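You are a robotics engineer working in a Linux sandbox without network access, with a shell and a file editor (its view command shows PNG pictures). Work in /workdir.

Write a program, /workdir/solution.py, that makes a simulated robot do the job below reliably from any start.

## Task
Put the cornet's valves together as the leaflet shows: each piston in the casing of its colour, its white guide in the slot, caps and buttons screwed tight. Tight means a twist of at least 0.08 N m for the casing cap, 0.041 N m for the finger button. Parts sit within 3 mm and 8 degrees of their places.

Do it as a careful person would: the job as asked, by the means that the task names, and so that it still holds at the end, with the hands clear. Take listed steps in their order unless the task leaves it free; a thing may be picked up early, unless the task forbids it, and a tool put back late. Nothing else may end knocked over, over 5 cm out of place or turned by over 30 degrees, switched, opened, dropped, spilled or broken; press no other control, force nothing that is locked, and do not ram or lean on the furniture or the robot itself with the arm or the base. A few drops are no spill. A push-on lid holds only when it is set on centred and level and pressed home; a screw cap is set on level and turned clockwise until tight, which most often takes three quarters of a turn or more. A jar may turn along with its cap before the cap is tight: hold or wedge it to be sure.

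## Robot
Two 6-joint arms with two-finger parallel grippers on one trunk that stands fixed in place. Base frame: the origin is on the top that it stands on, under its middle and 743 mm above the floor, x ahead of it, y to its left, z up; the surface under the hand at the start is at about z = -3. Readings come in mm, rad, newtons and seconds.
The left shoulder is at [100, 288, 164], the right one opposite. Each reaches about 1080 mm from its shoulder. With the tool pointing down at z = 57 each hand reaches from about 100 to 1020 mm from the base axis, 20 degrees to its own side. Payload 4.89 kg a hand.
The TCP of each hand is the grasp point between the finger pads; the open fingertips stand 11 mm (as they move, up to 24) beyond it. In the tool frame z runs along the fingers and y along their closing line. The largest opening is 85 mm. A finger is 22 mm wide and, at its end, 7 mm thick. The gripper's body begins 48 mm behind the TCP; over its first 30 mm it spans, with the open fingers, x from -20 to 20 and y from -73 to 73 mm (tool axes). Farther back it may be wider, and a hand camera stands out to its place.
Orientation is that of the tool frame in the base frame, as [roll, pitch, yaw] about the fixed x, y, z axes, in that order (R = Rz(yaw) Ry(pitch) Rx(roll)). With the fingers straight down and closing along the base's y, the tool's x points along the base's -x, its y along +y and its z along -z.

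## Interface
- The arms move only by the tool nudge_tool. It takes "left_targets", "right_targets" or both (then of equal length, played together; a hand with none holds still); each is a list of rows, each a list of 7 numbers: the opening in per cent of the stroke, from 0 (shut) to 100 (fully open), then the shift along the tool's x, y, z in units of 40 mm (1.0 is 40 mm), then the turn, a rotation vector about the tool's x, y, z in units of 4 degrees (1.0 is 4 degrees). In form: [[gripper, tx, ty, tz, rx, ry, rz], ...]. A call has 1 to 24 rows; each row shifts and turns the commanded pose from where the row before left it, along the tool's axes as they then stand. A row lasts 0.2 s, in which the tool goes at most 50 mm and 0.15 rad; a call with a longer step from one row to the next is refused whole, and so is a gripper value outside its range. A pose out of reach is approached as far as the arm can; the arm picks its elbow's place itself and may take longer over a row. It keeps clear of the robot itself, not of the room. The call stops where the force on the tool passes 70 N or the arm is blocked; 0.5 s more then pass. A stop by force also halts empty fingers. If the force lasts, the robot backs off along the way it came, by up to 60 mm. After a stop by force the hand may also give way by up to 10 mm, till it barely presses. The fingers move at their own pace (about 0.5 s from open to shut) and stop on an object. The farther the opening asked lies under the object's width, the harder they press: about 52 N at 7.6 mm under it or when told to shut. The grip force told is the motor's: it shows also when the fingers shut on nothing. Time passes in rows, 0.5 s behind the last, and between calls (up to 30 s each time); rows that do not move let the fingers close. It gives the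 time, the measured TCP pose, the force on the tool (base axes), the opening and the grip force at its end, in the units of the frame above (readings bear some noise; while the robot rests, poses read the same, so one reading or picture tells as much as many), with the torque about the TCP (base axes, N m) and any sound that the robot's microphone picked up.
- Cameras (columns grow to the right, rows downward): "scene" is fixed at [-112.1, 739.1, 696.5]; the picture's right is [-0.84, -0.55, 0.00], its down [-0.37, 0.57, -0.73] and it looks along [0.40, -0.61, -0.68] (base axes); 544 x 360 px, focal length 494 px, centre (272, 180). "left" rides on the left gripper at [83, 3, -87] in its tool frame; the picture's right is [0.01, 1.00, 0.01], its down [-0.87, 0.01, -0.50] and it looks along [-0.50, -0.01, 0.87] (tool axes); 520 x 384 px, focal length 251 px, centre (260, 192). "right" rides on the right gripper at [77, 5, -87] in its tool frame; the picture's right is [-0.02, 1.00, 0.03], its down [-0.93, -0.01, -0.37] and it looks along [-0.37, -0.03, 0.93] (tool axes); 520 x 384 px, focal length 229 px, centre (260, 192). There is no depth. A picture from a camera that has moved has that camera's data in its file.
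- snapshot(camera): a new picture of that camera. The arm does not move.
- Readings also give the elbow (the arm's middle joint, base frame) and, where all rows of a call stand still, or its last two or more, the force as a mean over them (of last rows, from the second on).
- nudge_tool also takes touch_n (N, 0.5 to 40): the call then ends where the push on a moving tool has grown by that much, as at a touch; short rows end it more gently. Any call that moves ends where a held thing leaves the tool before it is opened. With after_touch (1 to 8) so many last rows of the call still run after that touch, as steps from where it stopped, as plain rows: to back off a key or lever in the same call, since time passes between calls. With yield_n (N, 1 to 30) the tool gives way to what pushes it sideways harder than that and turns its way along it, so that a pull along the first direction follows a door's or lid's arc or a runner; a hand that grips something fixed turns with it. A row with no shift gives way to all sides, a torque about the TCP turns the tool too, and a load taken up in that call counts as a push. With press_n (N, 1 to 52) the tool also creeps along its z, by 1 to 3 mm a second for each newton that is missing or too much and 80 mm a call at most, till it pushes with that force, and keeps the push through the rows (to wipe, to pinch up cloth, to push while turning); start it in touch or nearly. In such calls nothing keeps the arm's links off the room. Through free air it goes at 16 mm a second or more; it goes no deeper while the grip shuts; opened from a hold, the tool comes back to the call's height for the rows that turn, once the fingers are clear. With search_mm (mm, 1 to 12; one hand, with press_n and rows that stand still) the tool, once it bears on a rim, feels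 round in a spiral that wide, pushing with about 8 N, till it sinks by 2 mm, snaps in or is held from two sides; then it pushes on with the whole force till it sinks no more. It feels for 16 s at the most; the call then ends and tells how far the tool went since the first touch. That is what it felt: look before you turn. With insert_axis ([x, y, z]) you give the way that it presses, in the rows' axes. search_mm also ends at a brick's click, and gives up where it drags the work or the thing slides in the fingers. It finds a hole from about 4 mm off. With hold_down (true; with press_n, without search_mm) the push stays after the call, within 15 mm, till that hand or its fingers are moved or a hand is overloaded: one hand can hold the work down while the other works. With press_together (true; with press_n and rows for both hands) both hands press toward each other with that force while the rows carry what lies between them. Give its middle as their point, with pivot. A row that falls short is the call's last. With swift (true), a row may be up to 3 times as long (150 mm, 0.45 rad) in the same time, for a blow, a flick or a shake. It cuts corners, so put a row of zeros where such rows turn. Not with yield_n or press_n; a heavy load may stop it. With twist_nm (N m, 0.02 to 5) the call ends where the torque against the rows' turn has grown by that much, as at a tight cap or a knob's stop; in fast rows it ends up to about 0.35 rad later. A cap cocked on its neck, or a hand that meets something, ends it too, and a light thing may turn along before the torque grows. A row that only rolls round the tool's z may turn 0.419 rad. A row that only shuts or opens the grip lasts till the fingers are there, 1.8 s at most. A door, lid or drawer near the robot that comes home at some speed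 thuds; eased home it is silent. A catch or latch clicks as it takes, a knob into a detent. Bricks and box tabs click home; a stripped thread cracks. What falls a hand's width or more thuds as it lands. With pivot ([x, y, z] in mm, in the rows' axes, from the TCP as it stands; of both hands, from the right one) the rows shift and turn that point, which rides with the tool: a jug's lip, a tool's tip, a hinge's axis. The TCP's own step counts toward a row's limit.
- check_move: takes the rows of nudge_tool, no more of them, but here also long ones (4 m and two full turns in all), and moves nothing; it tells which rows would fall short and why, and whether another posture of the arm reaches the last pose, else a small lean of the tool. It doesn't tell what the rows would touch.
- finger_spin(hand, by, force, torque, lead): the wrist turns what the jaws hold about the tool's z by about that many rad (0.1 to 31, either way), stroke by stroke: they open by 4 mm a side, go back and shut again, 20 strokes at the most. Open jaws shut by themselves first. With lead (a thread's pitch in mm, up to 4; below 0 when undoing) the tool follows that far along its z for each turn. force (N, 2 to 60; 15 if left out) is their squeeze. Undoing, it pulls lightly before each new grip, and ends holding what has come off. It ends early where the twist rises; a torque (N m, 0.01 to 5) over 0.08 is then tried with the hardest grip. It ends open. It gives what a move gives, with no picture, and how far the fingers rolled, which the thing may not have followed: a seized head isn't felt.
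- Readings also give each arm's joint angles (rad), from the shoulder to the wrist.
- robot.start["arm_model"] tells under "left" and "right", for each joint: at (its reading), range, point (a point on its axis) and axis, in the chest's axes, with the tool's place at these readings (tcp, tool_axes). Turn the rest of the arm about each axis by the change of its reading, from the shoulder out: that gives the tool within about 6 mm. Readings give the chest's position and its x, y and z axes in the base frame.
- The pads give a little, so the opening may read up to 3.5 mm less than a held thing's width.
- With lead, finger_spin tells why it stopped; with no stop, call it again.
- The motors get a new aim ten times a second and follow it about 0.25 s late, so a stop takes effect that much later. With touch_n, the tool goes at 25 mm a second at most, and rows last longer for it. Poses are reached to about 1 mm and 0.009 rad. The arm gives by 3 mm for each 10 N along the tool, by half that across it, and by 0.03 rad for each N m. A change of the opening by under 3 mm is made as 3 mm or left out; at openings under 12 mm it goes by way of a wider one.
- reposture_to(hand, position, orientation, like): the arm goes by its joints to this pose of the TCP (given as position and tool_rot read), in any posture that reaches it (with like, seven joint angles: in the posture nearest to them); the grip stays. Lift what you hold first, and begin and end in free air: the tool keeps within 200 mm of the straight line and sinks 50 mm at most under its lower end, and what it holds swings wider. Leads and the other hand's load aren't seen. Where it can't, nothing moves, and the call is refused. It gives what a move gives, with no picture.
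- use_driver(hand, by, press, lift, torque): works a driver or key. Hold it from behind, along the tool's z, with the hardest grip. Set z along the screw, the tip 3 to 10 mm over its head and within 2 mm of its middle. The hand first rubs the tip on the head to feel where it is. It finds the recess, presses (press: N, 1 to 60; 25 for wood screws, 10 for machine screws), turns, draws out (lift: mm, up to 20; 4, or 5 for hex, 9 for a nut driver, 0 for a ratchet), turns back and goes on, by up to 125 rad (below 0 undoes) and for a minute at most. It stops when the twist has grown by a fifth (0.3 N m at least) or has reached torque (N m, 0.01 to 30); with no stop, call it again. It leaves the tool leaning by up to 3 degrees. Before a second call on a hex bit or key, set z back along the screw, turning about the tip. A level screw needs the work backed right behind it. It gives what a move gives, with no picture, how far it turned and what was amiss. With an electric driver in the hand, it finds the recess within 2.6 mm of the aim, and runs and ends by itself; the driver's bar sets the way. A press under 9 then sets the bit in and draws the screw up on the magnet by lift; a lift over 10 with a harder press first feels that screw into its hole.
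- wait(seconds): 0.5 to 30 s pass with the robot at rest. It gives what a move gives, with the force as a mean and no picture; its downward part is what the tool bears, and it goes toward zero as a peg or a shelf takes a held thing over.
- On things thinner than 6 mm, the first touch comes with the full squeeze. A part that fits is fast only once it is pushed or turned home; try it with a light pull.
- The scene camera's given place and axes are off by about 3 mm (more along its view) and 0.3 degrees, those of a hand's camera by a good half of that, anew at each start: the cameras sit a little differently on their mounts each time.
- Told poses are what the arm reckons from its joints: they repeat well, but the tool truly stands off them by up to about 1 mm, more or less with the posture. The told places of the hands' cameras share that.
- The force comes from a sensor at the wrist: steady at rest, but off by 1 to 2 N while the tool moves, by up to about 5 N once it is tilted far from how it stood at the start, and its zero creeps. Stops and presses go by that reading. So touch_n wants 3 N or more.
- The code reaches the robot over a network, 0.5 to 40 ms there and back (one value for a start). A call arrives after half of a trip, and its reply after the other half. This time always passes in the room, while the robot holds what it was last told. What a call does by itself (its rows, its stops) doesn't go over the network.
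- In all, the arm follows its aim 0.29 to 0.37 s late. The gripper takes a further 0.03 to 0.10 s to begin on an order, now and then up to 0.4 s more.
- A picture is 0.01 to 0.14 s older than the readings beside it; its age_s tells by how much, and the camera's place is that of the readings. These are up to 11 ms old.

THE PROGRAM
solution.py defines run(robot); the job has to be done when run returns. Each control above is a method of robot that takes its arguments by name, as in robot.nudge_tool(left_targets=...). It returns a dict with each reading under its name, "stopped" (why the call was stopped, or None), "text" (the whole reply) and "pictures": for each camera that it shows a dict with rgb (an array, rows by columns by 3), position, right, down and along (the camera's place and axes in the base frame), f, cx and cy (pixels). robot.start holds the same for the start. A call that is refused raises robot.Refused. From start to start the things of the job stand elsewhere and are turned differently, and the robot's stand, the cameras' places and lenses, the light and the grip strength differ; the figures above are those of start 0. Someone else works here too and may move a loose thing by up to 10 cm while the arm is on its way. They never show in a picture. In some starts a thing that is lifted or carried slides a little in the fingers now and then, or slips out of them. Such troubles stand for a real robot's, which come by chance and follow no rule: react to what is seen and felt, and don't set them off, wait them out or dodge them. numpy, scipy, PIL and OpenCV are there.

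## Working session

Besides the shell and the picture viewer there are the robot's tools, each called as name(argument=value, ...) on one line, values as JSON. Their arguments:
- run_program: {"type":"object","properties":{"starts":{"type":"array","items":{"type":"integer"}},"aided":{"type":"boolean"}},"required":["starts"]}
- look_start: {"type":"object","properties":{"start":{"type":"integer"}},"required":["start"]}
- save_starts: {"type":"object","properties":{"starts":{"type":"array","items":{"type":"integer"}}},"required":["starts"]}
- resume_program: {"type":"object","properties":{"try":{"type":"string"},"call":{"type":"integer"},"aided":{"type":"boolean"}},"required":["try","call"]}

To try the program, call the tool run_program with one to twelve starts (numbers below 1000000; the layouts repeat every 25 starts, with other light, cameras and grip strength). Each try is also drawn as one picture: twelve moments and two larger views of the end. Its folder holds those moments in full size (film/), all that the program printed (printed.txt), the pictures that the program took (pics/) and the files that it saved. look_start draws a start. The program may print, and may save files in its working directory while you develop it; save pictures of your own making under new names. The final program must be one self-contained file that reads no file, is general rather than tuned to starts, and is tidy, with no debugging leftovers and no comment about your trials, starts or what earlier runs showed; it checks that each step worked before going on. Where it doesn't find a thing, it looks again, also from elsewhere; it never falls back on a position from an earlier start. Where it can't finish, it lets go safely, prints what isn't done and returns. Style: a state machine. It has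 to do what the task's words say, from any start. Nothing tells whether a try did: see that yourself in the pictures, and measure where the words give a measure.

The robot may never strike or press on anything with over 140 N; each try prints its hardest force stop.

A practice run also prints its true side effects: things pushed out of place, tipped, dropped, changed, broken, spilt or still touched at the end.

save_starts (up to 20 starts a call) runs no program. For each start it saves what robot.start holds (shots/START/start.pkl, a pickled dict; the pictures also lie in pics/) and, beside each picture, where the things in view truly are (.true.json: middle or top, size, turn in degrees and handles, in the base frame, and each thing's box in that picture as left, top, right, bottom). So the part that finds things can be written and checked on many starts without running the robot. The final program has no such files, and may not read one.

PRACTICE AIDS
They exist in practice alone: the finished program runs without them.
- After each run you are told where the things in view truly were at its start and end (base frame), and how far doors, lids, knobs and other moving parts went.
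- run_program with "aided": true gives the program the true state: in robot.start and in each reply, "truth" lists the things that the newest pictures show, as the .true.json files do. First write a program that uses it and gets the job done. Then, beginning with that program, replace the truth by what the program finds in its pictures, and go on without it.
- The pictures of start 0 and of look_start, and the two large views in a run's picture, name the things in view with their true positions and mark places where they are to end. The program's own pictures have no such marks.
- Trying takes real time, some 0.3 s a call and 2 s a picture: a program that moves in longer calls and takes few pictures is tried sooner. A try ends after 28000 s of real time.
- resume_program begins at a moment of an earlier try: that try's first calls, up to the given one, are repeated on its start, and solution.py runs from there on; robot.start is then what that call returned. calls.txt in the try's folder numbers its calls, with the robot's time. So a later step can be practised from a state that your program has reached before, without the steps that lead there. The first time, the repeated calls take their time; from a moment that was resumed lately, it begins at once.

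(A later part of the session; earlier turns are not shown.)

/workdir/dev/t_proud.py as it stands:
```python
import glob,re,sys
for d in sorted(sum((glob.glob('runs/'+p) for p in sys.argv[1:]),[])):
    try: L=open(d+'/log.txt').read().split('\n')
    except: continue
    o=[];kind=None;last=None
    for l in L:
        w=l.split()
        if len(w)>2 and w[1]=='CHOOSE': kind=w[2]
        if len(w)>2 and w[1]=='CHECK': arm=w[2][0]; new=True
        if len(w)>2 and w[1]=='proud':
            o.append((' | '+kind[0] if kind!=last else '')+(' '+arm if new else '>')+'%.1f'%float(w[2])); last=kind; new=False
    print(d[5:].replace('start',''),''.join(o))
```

View /workdir/dev/m.png

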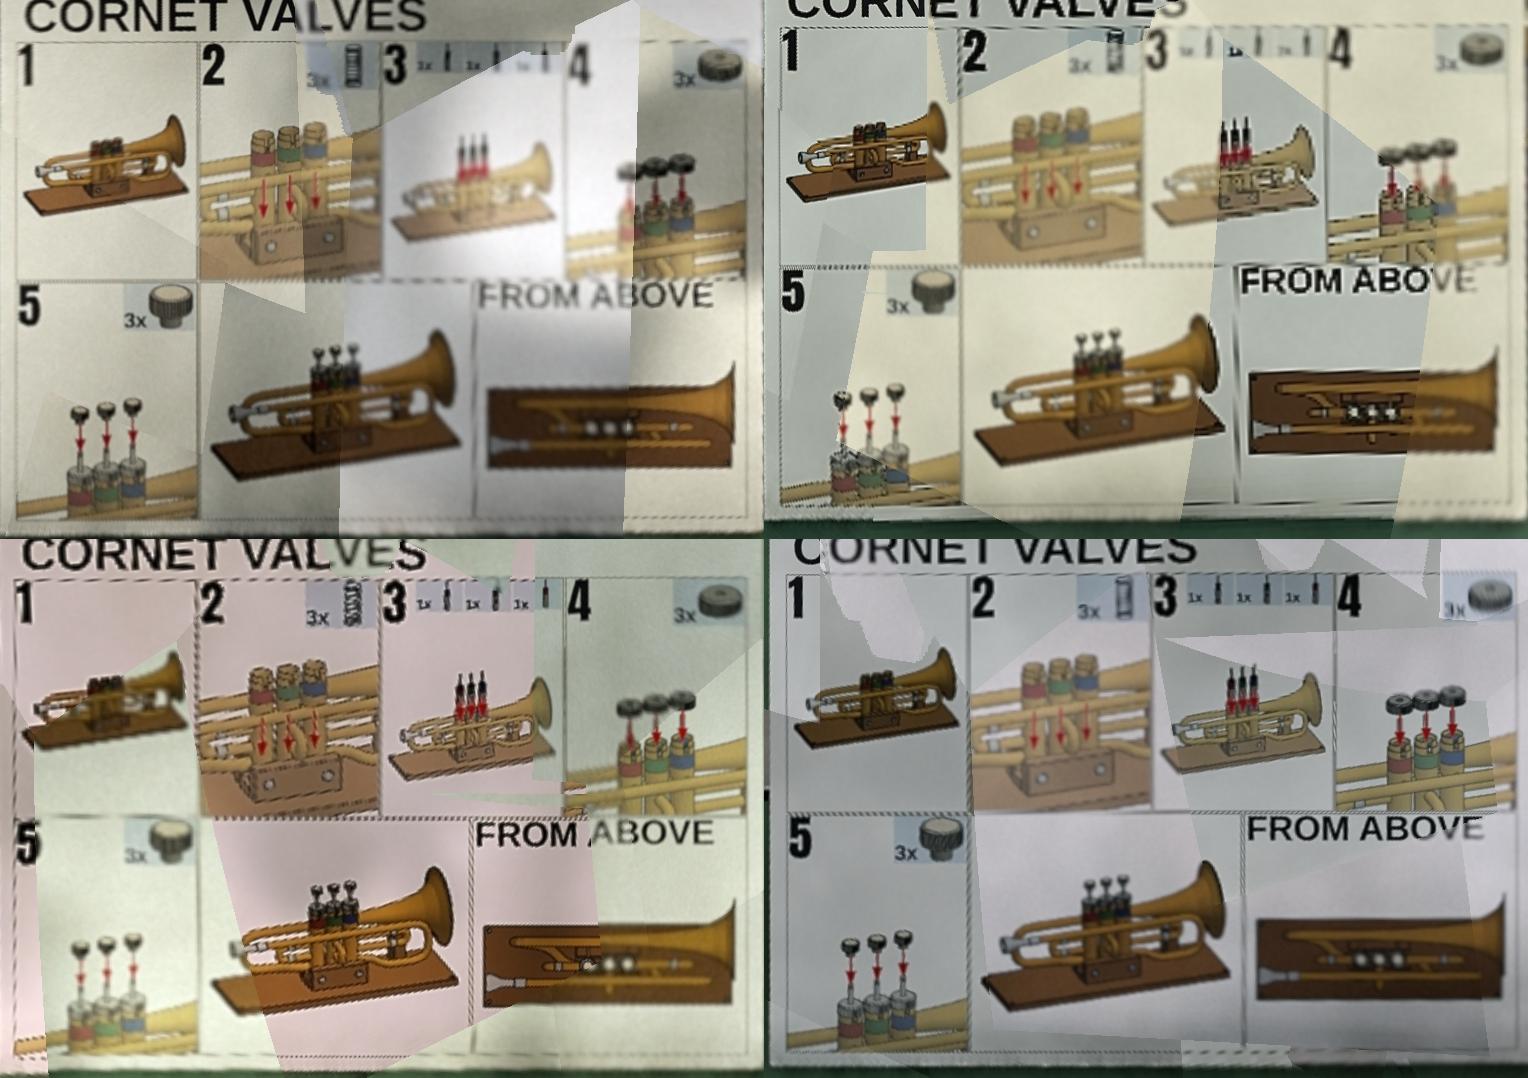

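```bash
cd /workdir && ls && ls dev dev/src && wc -l dev/src/*.py && cat dev/mk.sh && ls runs | tail -15 && df -h . | tail -1 && free -m
```

```text
__pycache__
dev
pics
runs
shots
solution.py
start0
dev:
aid.py
ba.py
boards.pkl
cal.pkl
carve.py
carve2.py
data.py
e1.py
e10.py
e11.py
e12.py
e13.py
e14.py
e15.py
e16.py
e2.py
e3.py
e4.py
e5.py
e6.py
e7.py
e8.py
e9.py
ed.py
fake.py
geo.py
kin.py
lab.py
layouts.txt
lg.sh
m.png
mk.sh
mos.py
overlay.py
rec12.pkl
rec14.pkl
rec2.pkl
rec21.pkl
rec22.pkl
rec24.pkl
rec3.pkl
rec5.pkl
rec9.pkl
sl.sh
spot.pkl
spot3.pkl
src
src_039
src_041
src_043
src_046
src_053
t.py
t2.py
t_b.py
t_ba.py
t_band.py
t_boards.py
t_btn.py
t_det.py
t_drag.py
t_flip.py
t_force.py
t_g.py
t_g2.py
t_g3.py
t_g4.py
t_guide.py
t_hand.py
t_hand2.py
t_leaf.py
t_pis.py
t_plan.py
t_proud.py
t_rack.py
t_rec.py
t_rec2.py
t_recerr.py
t_route.py
t_self.py
t_smoke.py
t_spot.py
t_spot2.py
t_spot3.py
t_spot4.py
t_spot5.py
t_tw.py
t_v.py
t_x.py
tab.py
tab2.py
v.py
xlib.py

dev/src:
a_geometry.py
b_robot_model.py
c_bench.py
d_views.py
e_fixtures.py
f_parts.py
m_arm.py
n_plans.py
p_fitting.py
z_job.py
   212 dev/src/a_geometry.py
    88 dev/src/b_robot_model.py
   262 dev/src/c_bench.py
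   119 dev/src/d_views.py
   256 dev/src/e_fixtures.py
   205 dev/src/f_parts.py
   332 dev/src/m_arm.py
   200 dev/src/n_plans.py
   200 dev/src/p_fitting.py
   362 dev/src/z_job.py
  2236 total
#!/bin/bash
# mk.sh [job pickle to resume from]
cd /workdir; cat dev/src/*.py dev/aid.py > solution.py
[ -n "$1" ] && python3 -c "
import sys,zlib,base64; print('import zlib,base64; RESUME=zlib.decompress(base64.b64decode(%r)); G[\"n\"]=%d'%(base64.b64encode(zlib.compress(open('$1','rb').read())),int('$1'[-8:-4])))" >> solution.py
python3 -m pyflakes solution.py 2>/dev/null | grep -v "redefinition" ; python3 -m py_compile solution.py
047_start86
048_start72
049_start72
050_start82
051_start82
052_start82
053_start88
053_start89
053_start90
053_start91
053_start92
053_start93
053_start94
053_start95
053_start97
/dev/vda        252G   15G   67G  18% /
               total        used        free      shared  buff/cache   available
Mem:            3984         331        3687          13         181        3653
Swap:              0           0           0
```

```bash
cd /workdir && diff -r dev/src dev/src_053 && dev/mk.sh && wc -l solution.py && cat dev/aid.py
```

```text
2352 solution.py

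import pickle,time,resource
np.set_printoptions(suppress=True,linewidth=200,precision=1)
def dump(v): return dict(pic=dict(rgb=v.rgb,position=v.told.p,right=v.told.R[:,0],down=v.told.R[:,1],along=v.told.R[:,2],f=v.focal,cx=v.middle[0]+.5,cy=v.middle[1]+.5),tool=(v.tool.p,v.tool.R),opening=v.opening,arms=[(a.start,a.start+a.axis*a.length,a.radius) for a in v.arms],err=v.mount_error.copy(),truth=getattr(v,'truth',None))
def dpart(p): return p and (ORDER.index(p.kind),p.size,p.centre,p.axis,p.colour,p.guide,p.strength,p.examined)
def upart(d): return d and Part(ORDER[d[0]],*d[1:])
def dfix(f): return f and (f.origin,f.yaw,f.size)
def ufix(f): return f and Fixture(*f)
G={'n':0,'job':None,'truth':[]}
LOG=open('log.txt','w'); RAW=open('raw.txt','w')
def log(*a): LOG.write('%d '%G['n']+' '.join(('%.2f'%x if isinstance(x,float) else str(x)) for x in a)+'\n'); LOG.flush()
_print=print
def print(*a): log('!!',*a); 'tight at' in a[0] or _print(*a)
def pp(p): return p and '%s%s T%d s%.0f'%(p.kind.name,p.centre,p.tilt,min(p.strength,999))+(' %s g%.0f'%(p.colour,bearing(p.guide)) if p.guide is not None else '')
def near_truth(c):
    T=[t for t in G['truth'] if t['name'].split()[-1] in('spring','piston','cap','button')]
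    if not T: return ''
    t=min(T,key=lambda t:norm(c-t['centre'])); return '| true %s %s T%s Y%s'%(t['name'],np.array(t['centre'])-c,t['tilt'],t['yaw'])
CAP_CALLS=2200
class Enough(BaseException): pass
class Spy:
    def __init__(s,robot): s.r=robot; s.start=robot.start; s.Refused=robot.Refused
    def __getattr__(s,n):
        def f(**k):
            G['n']+=1
            if G['n']>CAP_CALLS: raise Enough()
            r=getattr(s.r,n)(**k)
            if n=='nudge_tool': RAW.write('%d %s %s\n'%(G['n'],{a:(len(b) if isinstance(b,list) else round(b,2)) for a,b in k.items()},' '.join(str(r[list(k)[0][:-8]+'_'+w]) for w in('position','tool_rot','wrist_force','wrist_torque','finger_gap'))+' '+str(r['stopped'])[:60])); RAW.flush()
            if n=='check_move' and 'fall short' in r['text']: log('DISAGREE',r['text'][:420].replace('\n',' '))
            if n=='snapshot': G['truth']=r.get('truth') or []
            if r.get('stopped') and 'asked' not in r['stopped']: log('STOP',r['stopped'])
            if 'heard' in r['text']: log([l for l in r['text'].split('\n') if 'heard' in l][0][:90])
            return r
        return f
def after(cls,name):
    def deco(g):
        f=getattr(cls,name) if cls else globals()[name]
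        def w(*a,**k):
            r=f(*a,**k)
            try: g(r,*a,**k)
            except Exception as e: log('AID ERROR',name,repr(e))
            return r
        setattr(cls,name,w) if cls else globals().update({name:w})
    return deco
@after(Arm,'look')
def _(v,a): v.truth=G['truth']
@after(Arm,'close_on')
def _(r,a,p,*x,**k):
    if G['state']!='tighten' or not r: log('  close',r,a.gap,p.width,a.read('grasp_force'),a.read('wrist_force'))
@after(Arm,'move')
def _(r,a,*x,**k):
    if 'twist_nm' in k: G['tw'].append('%.0f%s/%.0f'%(1000*a.read('wrist_torque')[2],'*' if r else '',a.read('wrist_force')[2]))
@after(Fitting,'sinks')
def _(r,f,a,b,*x): log('  sinks',r,'to',float(b),'at',G.get('h'),f.offset[:2],float(f.spin),f.arm.load)
@after(Arm,'feel')
def _(r,a,*x):
    f=G['job'].fitting
    if G['state']=='check': j=G['job']; log('   proud',(a.pose.out([0,0,fingertip(a.opening)])-j.valve.at(a.cornet,j.kind.seat+j.kind.height))[2],r,a.load,a.gap)
    if G['state']=='drag': log('   drag',r,a.pose.p,a.load)
    if f: G['h']='%.1f%s'%(f.height,'*' if r else '')
@after(Fitting,'press_to')
def _(r,f,h,p,*x):
    if p>4.1: log('    press',float(h),float(p),'->',G.get('h'),float(f.spin),f.arm.load)
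@after(Fitting,'slide_to')
def _(r,f,h,p): log('    slide',G.get('h'),float(p),f.arm.load,f.offset)
@after(Fitting,'is_on_stem')
def _(r,f): log('  on stem',r)
@after(Fitting,'stroke_range')
def _(r,f): log('  range',r)
@after(Fitting,'screw_down')
def _(r,f,o): log('  screwed',float(r[0]),r[1],float(f.spin),float(f.idle_twist))
@after(Job,'close_views')
def _(r,j,a,place,*x): pickle.dump(dict(views=[dump(v) for v in r],place=place,job=djob(j)),open('views%04d.pkl'%G['n'],'wb')); log('  views',a.name,len(r),place,near_truth(place))
@after(None,'recognise')
def _(r,*a,hasty=False): hasty or log('  rec',pp(r),near_truth(r.centre))
@after(None,'guide_profile')
def _(r,V,p): G['gv']=V
@after(Job,'find_guide')
def _(r,*a): pickle.dump(dict(views=[dump(v) for v in G.pop('gv')],part=dpart(r)),open('guide%04d.pkl'%G['n'],'wb')); log('  piston',pp(r),near_truth(r.centre))
@after(None,'fit_rims')
def _(r,*a): log('  rims',r[0].at(RIM_HEIGHT*UP),r[0].yaw,'%.3f'%r[0].size,r[1])
@after(None,'seen_in_hand')
def _(r,v,h):
    pickle.dump(dict(view=dump(v),hold=dpart(h)),open('hand%04d.pkl'%G['n'],'wb')); log('  hand',pp(h),'->',r.centre-h.centre,r.tilt-h.tilt,'miss',v.tool.p-G['job'].arm.aim.p,near_truth(r.carried_by(v.tool).centre))
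def djob(j):
    b=j.bench
    return dict(level=b.level,leaflet=b.leaflet and (b.leaflet.p,b.leaflet.R),fix=[dfix(f) for f in(b.cornet,b.rack,b.tray)],parts=[dpart(p) for p in b.parts],valves=[(v.place,v.colour,[dpart(p) for p in v.parts]) for v in b.valves],
        arms=[(a.aim.p,a.aim.R,a.opening,dpart(a.held),a.mount_error,dfix(a.cornet)) for a in j.arms],hope=j.hope.astype(np.float16))
def ujob(j,d):
    b=j.bench; b.level=d['level']; b.leaflet=Pose(*d['leaflet']); b.cornet,b.rack,b.tray=map(ufix,d['fix']); b.parts=list(map(upart,d['parts'])); b.valves=[Valve(y,c,list(map(upart,P))) for y,c,P in d['valves']]; b.fixed=b.fixed_things()
    for a,(p,R,o,h,e,c) in zip(j.arms,d['arms']): a.aim,a.opening,a.held,a.mount_error,a.cornet=Pose(p,R),o,upart(h),e,ufix(c)
    j.hope=d['hope'].astype(float); j.spots[...,2]=b.floor(j.spots)
def traced(name):
    f=getattr(Job,name)
    def w(j):
        if name=='survey' and RESUME: ujob(j,pickle.loads(RESUME)); return State.CHOOSE
        if name=='choose': pickle.dump(djob(j),open('job%04d.pkl'%G['n'],'wb'))
        G['state']=name; G['tw']=[]
        if name!='choose': log(name.upper(),j.arm.name,'t%.0f cpu%.0f mem%d'%(j.arm.readings['t'],time.process_time(),resource.getrusage(0).ru_maxrss//1000))
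        try: r=f(j)
        finally:
            if G['tw']: log('  tw',' '.join(G['tw']))
            if name=='survey': pickle.dump({a.name[0]+str(i):dump(v) for a in j.arms for i,v in enumerate(j.overview[a])},open('overview.pkl','wb'))
        if name=='choose': log('CHOOSE',j.kind.name,j.valve.colour,pp(j.part))
        if name=='sight_valves': log([(v.place,v.colour) for v in j.bench.valves],'level',j.bench.level,'\n   '+'; '.join(pp(p) for p in sorted(j.bench.parts,key=lambda p:-p.strength)[3:15]))
        return r
    setattr(Job,name,w)
for _s in State:
    if _s is not State.END: traced(_s.name.lower())
RESUME=None
def run(robot):
    G['job']=Job(Spy(robot))
    try: G['job'].run()
    except Enough: print('CALL CAP')
    except Exception as e:
        import traceback; log(traceback.format_exc()); raise SystemExit('CRASH '+repr(e))
```

run_program(starts=[100,101,102,103,104,105,106,107,108], aided=true)

```text
start 100: the program ran to its end; ended at 1364 s after 719 calls; force stops 5, the hardest at 98 N; side effects: none; picture: runs/054_start100/film.png
truly, at the start (base frame, mm): valve spring middle [365.0, 354.0, 25.0], turned 161.0 degrees; red piston middle [270.0, 401.0, 61.0], turned -62.0 degrees; valve spring middle [381.0, 183.0, 17.0], turned -51.0 degrees; green piston middle [330.0, 396.0, 61.0], turned -147.0 degrees; valve spring middle [288.0, 321.0, 25.0], turned -89.0 degrees; blue piston middle [211.0, 408.0, 61.0], turned -77.0 degrees; casing cap middle [299.0, 188.0, 3.0], turned 28.0 degrees; finger button middle [345.0, -57.0, 5.0], turned 66.0 degrees; casing cap middle [345.0, 101.0, 3.0], turned -167.0 degrees; casing cap middle [91.0, 96.0, 3.0], turned -67.0 degrees; finger button middle [168.0, -165.0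, 13.0], turned 169.0 degrees; leaflet middle [510.0, 26.0, 130.0], turned -101.0 degrees
truly, at the end (base frame, mm): red piston middle [197.0, 128.0, 124.0], turned -94.0 degrees; green piston middle [194.0, 99.0, 119.0], turned -99.0 degrees; blue piston middle [191.0, 70.0, 119.0], turned -100.0 degrees; casing cap middle [198.0, 128.0, 144.0], turned 148.0 degrees; finger button middle [345.0, -57.0, 5.0], turned 66.0 degrees; casing cap middle [345.0, 101.0, 3.0], turned -167.0 degrees; finger button middle [90.0, -99.0, 5.0], turned 62.0 degrees; casing cap middle [91.0, 96.0, 3.0], turned -67.0 degrees; finger button middle [168.0, -165.0, 13.0], turned 169.0 degrees
Setback: the piston has slid in the fingers.
Setback: the cap of the red valve does not get tight.
Setback: the left arm was stopped on its way: stopped in row 5 (left hand): the force on the tool passed its limit at 92 N (the readings are from after the stop); the commanded pose is now the measured one.
Setback: the left arm was stopped on its way: stopped in row 5 (left hand): the force on the tool passed its limit at 88 N (the readings are from after the stop); the commanded pose is now the measured one.
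Setback: the left arm was stopped on its way: stopped in row 6 (left hand): the held thing left the tool; the commanded pose is now the measured one.
Setback: the left arm was stopped on its way: stopped in row 7 (left hand): the held thing left the tool; the commanded pose is now the measured one.
Setback: the left arm was stopped on its way: stopped in row 5 (left hand): the held thing left the tool; the commanded pose is now the measured one.
Setback: the right arm was stopped on its way: stopped in row 6 (right hand): the held thing left the tool; the commanded pose is now the measured one.
Setback: the left arm was stopped on its way: stopped in row 6 (left hand): the force on the tool passed its limit at 80 N (the readings are from after the stop); the commanded pose is now the measured one.
Setback: the right arm was stopped on its way: stopped in row 8 (right hand): the held thing left the tool; the commanded pose is now the measured one.
Setback: the right arm was stopped on its way: stopped in row 8 (right hand): the held thing left the tool; the commanded pose is now the measured one.
Setback: the left arm was stopped on its way: stopped in row 5 (left hand): the held thing left the tool; the commanded pose is now the measured one.
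Setback: the left arm was stopped on its way: stopped in row 5 (left hand): the held thing left the tool; the commanded pose is now the measured one.
Setback: the right arm was stopped on its way: stopped in row 6 (right hand): the held thing left the tool; the commanded pose is now the measured one.
Not done: the red valve's cap, the red valve's button, the blue valve's cap, the blue valve's button, the green valve's cap, the green valve's button.

start 101: the program ran to its end; ended at 2058 s after 1042 calls; force stops 0; side effects: none; picture: runs/054_start101/film.png
truly, at the start (base frame, mm): valve spring middle [171.0, 16.0, 13.0], turned -179.0 degrees; red piston middle [319.0, 298.0, 57.0], turned -59.0 degrees; valve spring middle [347.0, -32.0, 13.0], turned -81.0 degrees; green piston middle [260.0, 303.0, 57.0], turned -144.0 degrees; valve spring middle [141.0, -39.0, 13.0], turned -102.0 degrees; blue piston middle [379.0, 293.0, 57.0], turned -74.0 degrees; casing cap middle [195.0, -252.0, 7.0], turned -129.0 degrees; finger button middle [255.0, -251.0, 10.0], turned 33.0 degrees; casing cap middle [269.0, -392.0, -1.0], turned 178.0 degrees; finger button middle [245.0, -301.0, 10.0], turned -29.0 degrees; casing cap middle [150.0, -127.0, -1.0], turned 86.0 degrees; finger button middle [421.0, -281.0, 2.0], turned 77.0 degrees; leaflet middle [542.0, 27.0, 127.0], turned -99.0 degrees
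truly, at the end (base frame, mm): casing cap middle [255.0, -7.0, 138.0], turned 120.0 degrees; finger button middle [255.0, -8.0, 168.0], turned 54.0 degrees; casing cap middle [253.0, -36.0, 138.0], turned 98.0 degrees; finger button middle [253.0, -37.0, 168.0], turned -83.0 degrees; casing cap middle [257.0, 21.0, 138.0], turned 96.0 degrees; finger button middle [257.0, 21.0, 168.0], turned 82.0 degrees
Setback: the button is not where it was seen.
The valves are put together.

start 102: the program ran to its end; ended at 2065 s after 1050 calls; force stops 0; side effects: none; picture: runs/054_start102/film.png
truly, at the start (base frame, mm): valve spring middle [240.0, 339.0, 17.0], turned 28.0 degrees; red piston middle [230.0, 252.0, 58.0], turned -50.0 degrees; valve spring middle [291.0, -43.0, 17.0], turned 111.0 degrees; green piston middle [285.0, 258.0, 58.0], turned -135.0 degrees; valve spring middle [327.0, 83.0, 17.0], turned 172.0 degrees; blue piston middle [176.0, 248.0, 58.0], turned -65.0 degrees; casing cap middle [88.0, -69.0, 4.0], turned -60.0 degrees; finger button middle [318.0, -346.0, 15.0], turned -76.0 degrees; casing cap middle [487.0, -402.0, 4.0], turned 127.0 degrees; finger button middle [373.0, -427.0, 7.0], turned 82.0 degrees; casing cap middle [380.0, 53.0, 4.0], turned -71.0 degrees; finger button middle [153.0, -167.0, 8.0], turned -86.0 degrees; leaflet middle [529.0, 37.0, 132.0], turned -87.0 degrees
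truly, at the end (base frame, mm): casing cap middle [218.0, -84.0, 133.0], turned 128.0 degrees; finger button middle [218.0, -85.0, 161.0], turned -108.0 degrees; casing cap middle [216.0, -58.0, 133.0], turned 85.0 degrees; finger button middle [213.0, -31.0, 161.0], turned -85.0 degrees; casing cap middle [214.0, -31.0, 133.0], turned 82.0 degrees; finger button middle [216.0, -58.0, 161.0], turned 155.0 degrees
The valves are put together.

start 103: the program ran to its end; ended at 2193 s after 1087 calls; force stops 0; side effects: none; picture: runs/054_start103/film.png
truly, at the start (base frame, mm): valve spring middle [69.0, 182.0, 15.0], turned -41.0 degrees; red piston middle [259.0, 393.0, 59.0], turned -60.0 degrees; green piston middle [200.0, 399.0, 59.0], turned -145.0 degrees; blue piston middle [318.0, 389.0, 59.0], turned -75.0 degrees; casing cap middle [164.0, -335.0, 2.0], turned -86.0 degrees; casing cap middle [196.0, -193.0, 10.0], turned -98.0 degrees; finger button middle [317.0, -256.0, 5.0], turned 91.0 degrees; casing cap middle [60.0, -246.0, 2.0], turned 66.0 degrees; leaflet middle [437.0, -8.0, 129.0], turned -91.0 degrees
truly, at the end (base frame, mm): casing cap middle [194.0, 88.0, 138.0], turned -59.0 degrees; finger button middle [196.0, 117.0, 167.0], turned 20.0 degrees; casing cap middle [196.0, 117.0, 138.0], turned 17.0 degrees; finger button middle [194.0, 88.0, 167.0], turned 63.0 degrees; casing cap middle [192.0, 60.0, 138.0], turned 136.0 degrees; finger button middle [192.0, 60.0, 167.0], turned 130.0 degrees
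The valves are put together.

start 104: the program ran to its end; ended at 2347 s after 1149 calls; force stops 0; side effects: none; picture: runs/054_start104/film.png
truly, at the start (base frame, mm): red piston middle [205.0, 342.0, 56.0], turned -53.0 degrees; green piston middle [259.0, 344.0, 56.0], turned -138.0 degrees; blue piston middle [314.0, 346.0, 56.0], turned -68.0 degrees; casing cap middle [345.0, -334.0, 3.0], turned -32.0 degrees; casing cap middle [385.0, -146.0, 3.0], turned 58.0 degrees; casing cap middle [164.0, -157.0, 3.0], turned -98.0 degrees; finger button middle [375.0, -80.0, 5.0], turned -83.0 degrees; leaflet middle [531.0, 34.0, 131.0], turned -88.0 degrees
truly, at the end (base frame, mm): casing cap middle [231.0, 35.0, 130.0], turned 42.0 degrees; finger button middle [231.0, 35.0, 158.0], turned -15.0 degrees; casing cap middle [230.0, 62.0, 130.0], turned -2.0 degrees; finger button middle [231.0, 8.0, 158.0], turned -144.0 degrees; casing cap middle [232.0, 9.0, 130.0], turned -114.0 degrees; finger button middle [230.0, 62.0, 158.0], turned -31.0 degrees
The valves are put together.

start 105: the program ran to its end; ended at 2144 s after 1072 calls; force stops 0; side effects: none; picture: runs/054_start105/film.png
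truly, at the start (base frame, mm): valve spring middle [335.0, 426.0, 11.0], turned -67.0 degrees; red piston middle [279.0, 307.0, 54.0], turned -52.0 degrees; green piston middle [220.0, 305.0, 54.0], turned -137.0 degrees; blue piston middle [338.0, 310.0, 54.0], turned -67.0 degrees; casing cap middle [124.0, -97.0, -3.0], turned -121.0 degrees; finger button middle [432.0, -207.0, -1.0], turned -150.0 degrees; casing cap middle [230.0, -339.0, 5.0], turned -77.0 degrees; finger button middle [437.0, -362.0, -1.0], turned 39.0 degrees; leaflet middle [564.0, 125.0, 124.0], turned -84.0 degrees
truly, at the end (base frame, mm): casing cap middle [252.0, 25.0, 134.0], turned -28.0 degrees; finger button middle [252.0, 24.0, 164.0], turned -18.0 degrees; casing cap middle [255.0, -33.0, 134.0], turned 2.0 degrees; finger button middle [255.0, -33.0, 164.0], turned 163.0 degrees; casing cap middle [253.0, -4.0, 134.0], turned -169.0 degrees; finger button middle [253.0, -4.0, 164.0], turned -117.0 degrees
The valves are put together.

start 106: the program ran to its end; ended at 2216 s after 1121 calls; force stops 0; side effects: none; picture: runs/054_start106/film.png
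truly, at the start (base frame, mm): valve spring middle [331.0, 147.0, 8.0], turned -114.0 degrees; red piston middle [235.0, 356.0, 47.0], turned -60.0 degrees; valve spring middle [372.0, 429.0, 8.0], turned -121.0 degrees; green piston middle [340.0, 348.0, 47.0], turned -145.0 degrees; valve spring middle [392.0, 35.0, 8.0], turned 61.0 degrees; blue piston middle [288.0, 352.0, 47.0], turned -75.0 degrees; casing cap middle [374.0, -93.0, -5.0], turned 56.0 degrees; finger button middle [331.0, -90.0, -3.0], turned -142.0 degrees; casing cap middle [224.0, -189.0, 3.0], turned 58.0 degrees; casing cap middle [305.0, -37.0, -5.0], turned -29.0 degrees; leaflet middle [547.0, -19.0, 123.0], turned -103.0 degrees
truly, at the end (base frame, mm): casing cap middle [223.0, 76.0, 118.0], turned 23.0 degrees; finger button middle [223.0, 75.0, 145.0], turned -28.0 degrees; casing cap middle [218.0, 24.0, 118.0], turned -126.0 degrees; finger button middle [220.0, 50.0, 145.0], turned 137.0 degrees; casing cap middle [220.0, 50.0, 118.0], turned 178.0 degrees; finger button middle [218.0, 24.0, 145.0], turned 165.0 degrees
Setback: the piston has slid in the fingers.
Setback: the cap is not where it was seen.
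The valves are put together.

start 107: the program ran to its end; ended at 2033 s after 1069 calls; force stops 0; side effects: none; picture: runs/054_start107/film.png
truly, at the start (base frame, mm): valve spring middle [480.0, 222.0, 12.0], turned -178.0 degrees; red piston middle [204.0, 366.0, 52.0], turned -53.0 degrees; valve spring middle [384.0, 14.0, 12.0], turned 80.0 degrees; green piston middle [310.0, 371.0, 52.0], turned -138.0 degrees; valve spring middle [41.0, 221.0, 12.0], turned 14.0 degrees; blue piston middle [258.0, 368.0, 52.0], turned -68.0 degrees; casing cap middle [268.0, -386.0, 0.0], turned -176.0 degrees; finger button middle [379.0, -47.0, 2.0], turned -72.0 degrees; casing cap middle [298.0, -264.0, 8.0], turned -50.0 degrees; finger button middle [245.0, -220.0, 10.0], turned 18.0 degrees; casing cap middle [391.0, -123.0, 0.0], turned 156.0 degrees; finger button middle [154.0, -277.0, 2.0], turned -163.0 degrees; leaflet middle [558.0, -21.0, 128.0], turned -92.0 degrees
truly, at the end (base frame, mm): casing cap middle [230.0, 34.0, 124.0], turned 58.0 degrees; finger button middle [229.0, 60.0, 151.0], turned 176.0 degrees; casing cap middle [228.0, 86.0, 124.0], turned -41.0 degrees; finger button middle [229.0, 34.0, 151.0], turned 24.0 degrees; casing cap middle [229.0, 60.0, 124.0], turned 133.0 degrees; finger button middle [228.0, 86.0, 151.0], turned 21.0 degrees
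The valves are put together.

start 108: the program ran to its end; ended at 2024 s after 1094 calls; force stops 0; side effects: none; picture: runs/054_start108/film.png
truly, at the start (base frame, mm): red piston middle [236.0, 265.0, 45.0], turned -50.0 degrees; green piston middle [287.0, 271.0, 45.0], turned -135.0 degrees; valve spring middle [479.0, 228.0, 7.0], turned -56.0 degrees; blue piston middle [185.0, 260.0, 45.0], turned -65.0 degrees; finger button middle [400.0, -435.0, -3.0], turned -53.0 degrees; casing cap middle [53.0, -133.0, -5.0], turned 99.0 degrees; casing cap middle [106.0, -43.0, -5.0], turned 0.0 degrees; leaflet middle [505.0, -32.0, 123.0], turned -93.0 degrees
truly, at the end (base frame, mm): casing cap middle [226.0, -43.0, 115.0], turned -117.0 degrees; finger button middle [229.0, -68.0, 141.0], turned -19.0 degrees; casing cap middle [229.0, -68.0, 115.0], turned 43.0 degrees; finger button middle [227.0, -43.0, 141.0], turned -98.0 degrees; casing cap middle [224.0, -18.0, 115.0], turned -126.0 degrees; finger button middle [224.0, -18.0, 141.0], turned 8.0 degrees
The valves are put together.
```

```bash
cd /workdir && cat dev/sl.sh; wc -l runs/054_start100/log.txt; grep -n '!!' runs/054_start100/log.txt | cut -c1-150; python3 dev/t_proud.py '054*'
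```

```text
#!/bin/bash
# short log: sl.sh run from to
awk -v a=${2:-0} -v b=${3:-99999} '$1+0>=a && $1+0<=b' runs/$1/log.txt | grep -v "^[0-9]*   views\|tw \|sinks True\|slide\|press\|proud\|range\|RELEASE\|CHECK\|CARRY\|TIGHTEN\|RECOVER\|DISAGREE\|STOP\|on stem True" | cut -c1-130 | sed 's/ t[0-9]* cpu.*//' | awk '/SEARCH/{printf "S%s ",$1; next} /CHOOSE/{c=$0; next} /EXAMINE/{print ""; print c; next} {print}' | grep -v '^$'
226 runs/054_start100/log.txt
89:366 !! Setback: the piston has slid in the fingers.
130:551 !! Setback: the cap of the red valve does not get tight.
135:554 !! Setback: the left arm was stopped on its way: stopped in row 5 (left hand): the force on the tool passed its limit at 92 N (the readings ar
140:557 !! Setback: the left arm was stopped on its way: stopped in row 5 (left hand): the force on the tool passed its limit at 88 N (the readings ar
149:571 !! Setback: the left arm was stopped on its way: stopped in row 6 (left hand): the held thing left the tool; the commanded pose is now the mea
157:585 !! Setback: the left arm was stopped on its way: stopped in row 7 (left hand): the held thing left the tool; the commanded pose is now the mea
165:600 !! Setback: the left arm was stopped on its way: stopped in row 5 (left hand): the held thing left the tool; the commanded pose is now the mea
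173:617 !! Setback: the right arm was stopped on its way: stopped in row 6 (right hand): the held thing left the tool; the commanded pose is now the m
181:633 !! Setback: the left arm was stopped on its way: stopped in row 6 (left hand): the force on the tool passed its limit at 80 N (the readings ar
189:650 !! Setback: the right arm was stopped on its way: stopped in row 8 (right hand): the held thing left the tool; the commanded pose is now the m
197:669 !! Setback: the right arm was stopped on its way: stopped in row 8 (right hand): the held thing left the tool; the commanded pose is now the m
205:685 !! Setback: the left arm was stopped on its way: stopped in row 5 (left hand): the held thing left the tool; the commanded pose is now the mea
213:699 !! Setback: the left arm was stopped on its way: stopped in row 5 (left hand): the held thing left the tool; the commanded pose is now the mea
221:716 !! Setback: the right arm was stopped on its way: stopped in row 6 (right hand): the held thing left the tool; the commanded pose is now the m
226:719 !! Not done: the red valve's cap, the red valve's button, the blue valve's cap, the blue valve's button, the green valve's cap, the green valv
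054_100  | p r-1.0 r1.7>-0.9 r-0.7 | c l0.5>0.5 l0.4>0.4 l0.4>0.4 l0.5>0.4 r0.5>0.5 l0.4>0.4 r0.3>0.3 r0.5>0.5 l0.4>0.4 l0.4>0.4
054_101  | p l-1.1 l-1.0 l-0.9 | c r-0.7 l-1.0 l-0.8 | b r-2.0 r-1.8 r-2.1
054_102  | p l-1.1 l-1.0 l-0.9 | c l-0.9 r-1.1 r-0.9 | b l-2.2 r-2.2 r-2.3
054_103  | p r-0.6 r-0.5 r-0.6 | c r-0.3>-0.3 l-0.0>-0.1 l0.3>0.3 | b r-1.8 l-1.6 r-1.8
054_104  | p r-0.6 l-0.9 l-1.1 | c r-0.7 l-0.8 r-0.6 | b r-1.5>-1.5 l-2.0 r-1.9
054_105  | p l-0.7 l-0.6 l-0.9 | c r-0.7 l-0.8 r-0.8 | b r-2.3 r-2.2 r-2.2
054_106  | p r-1.0 l-1.3 l-1.1 | c r-1.0 r-0.9 r-1.0 | b r-1.9 r-2.1 l-2.1
054_107  | p r-1.1 l-0.8 l-0.7 | c r-0.7 l-0.7 r-0.8 | b l-1.9 r-2.0 r-2.0
054_108  | p l-1.3 l-1.2 l-1.4 | c r-0.8 r-1.1 l-1.3 | b l-2.5 r-2.2 l-2.4
```

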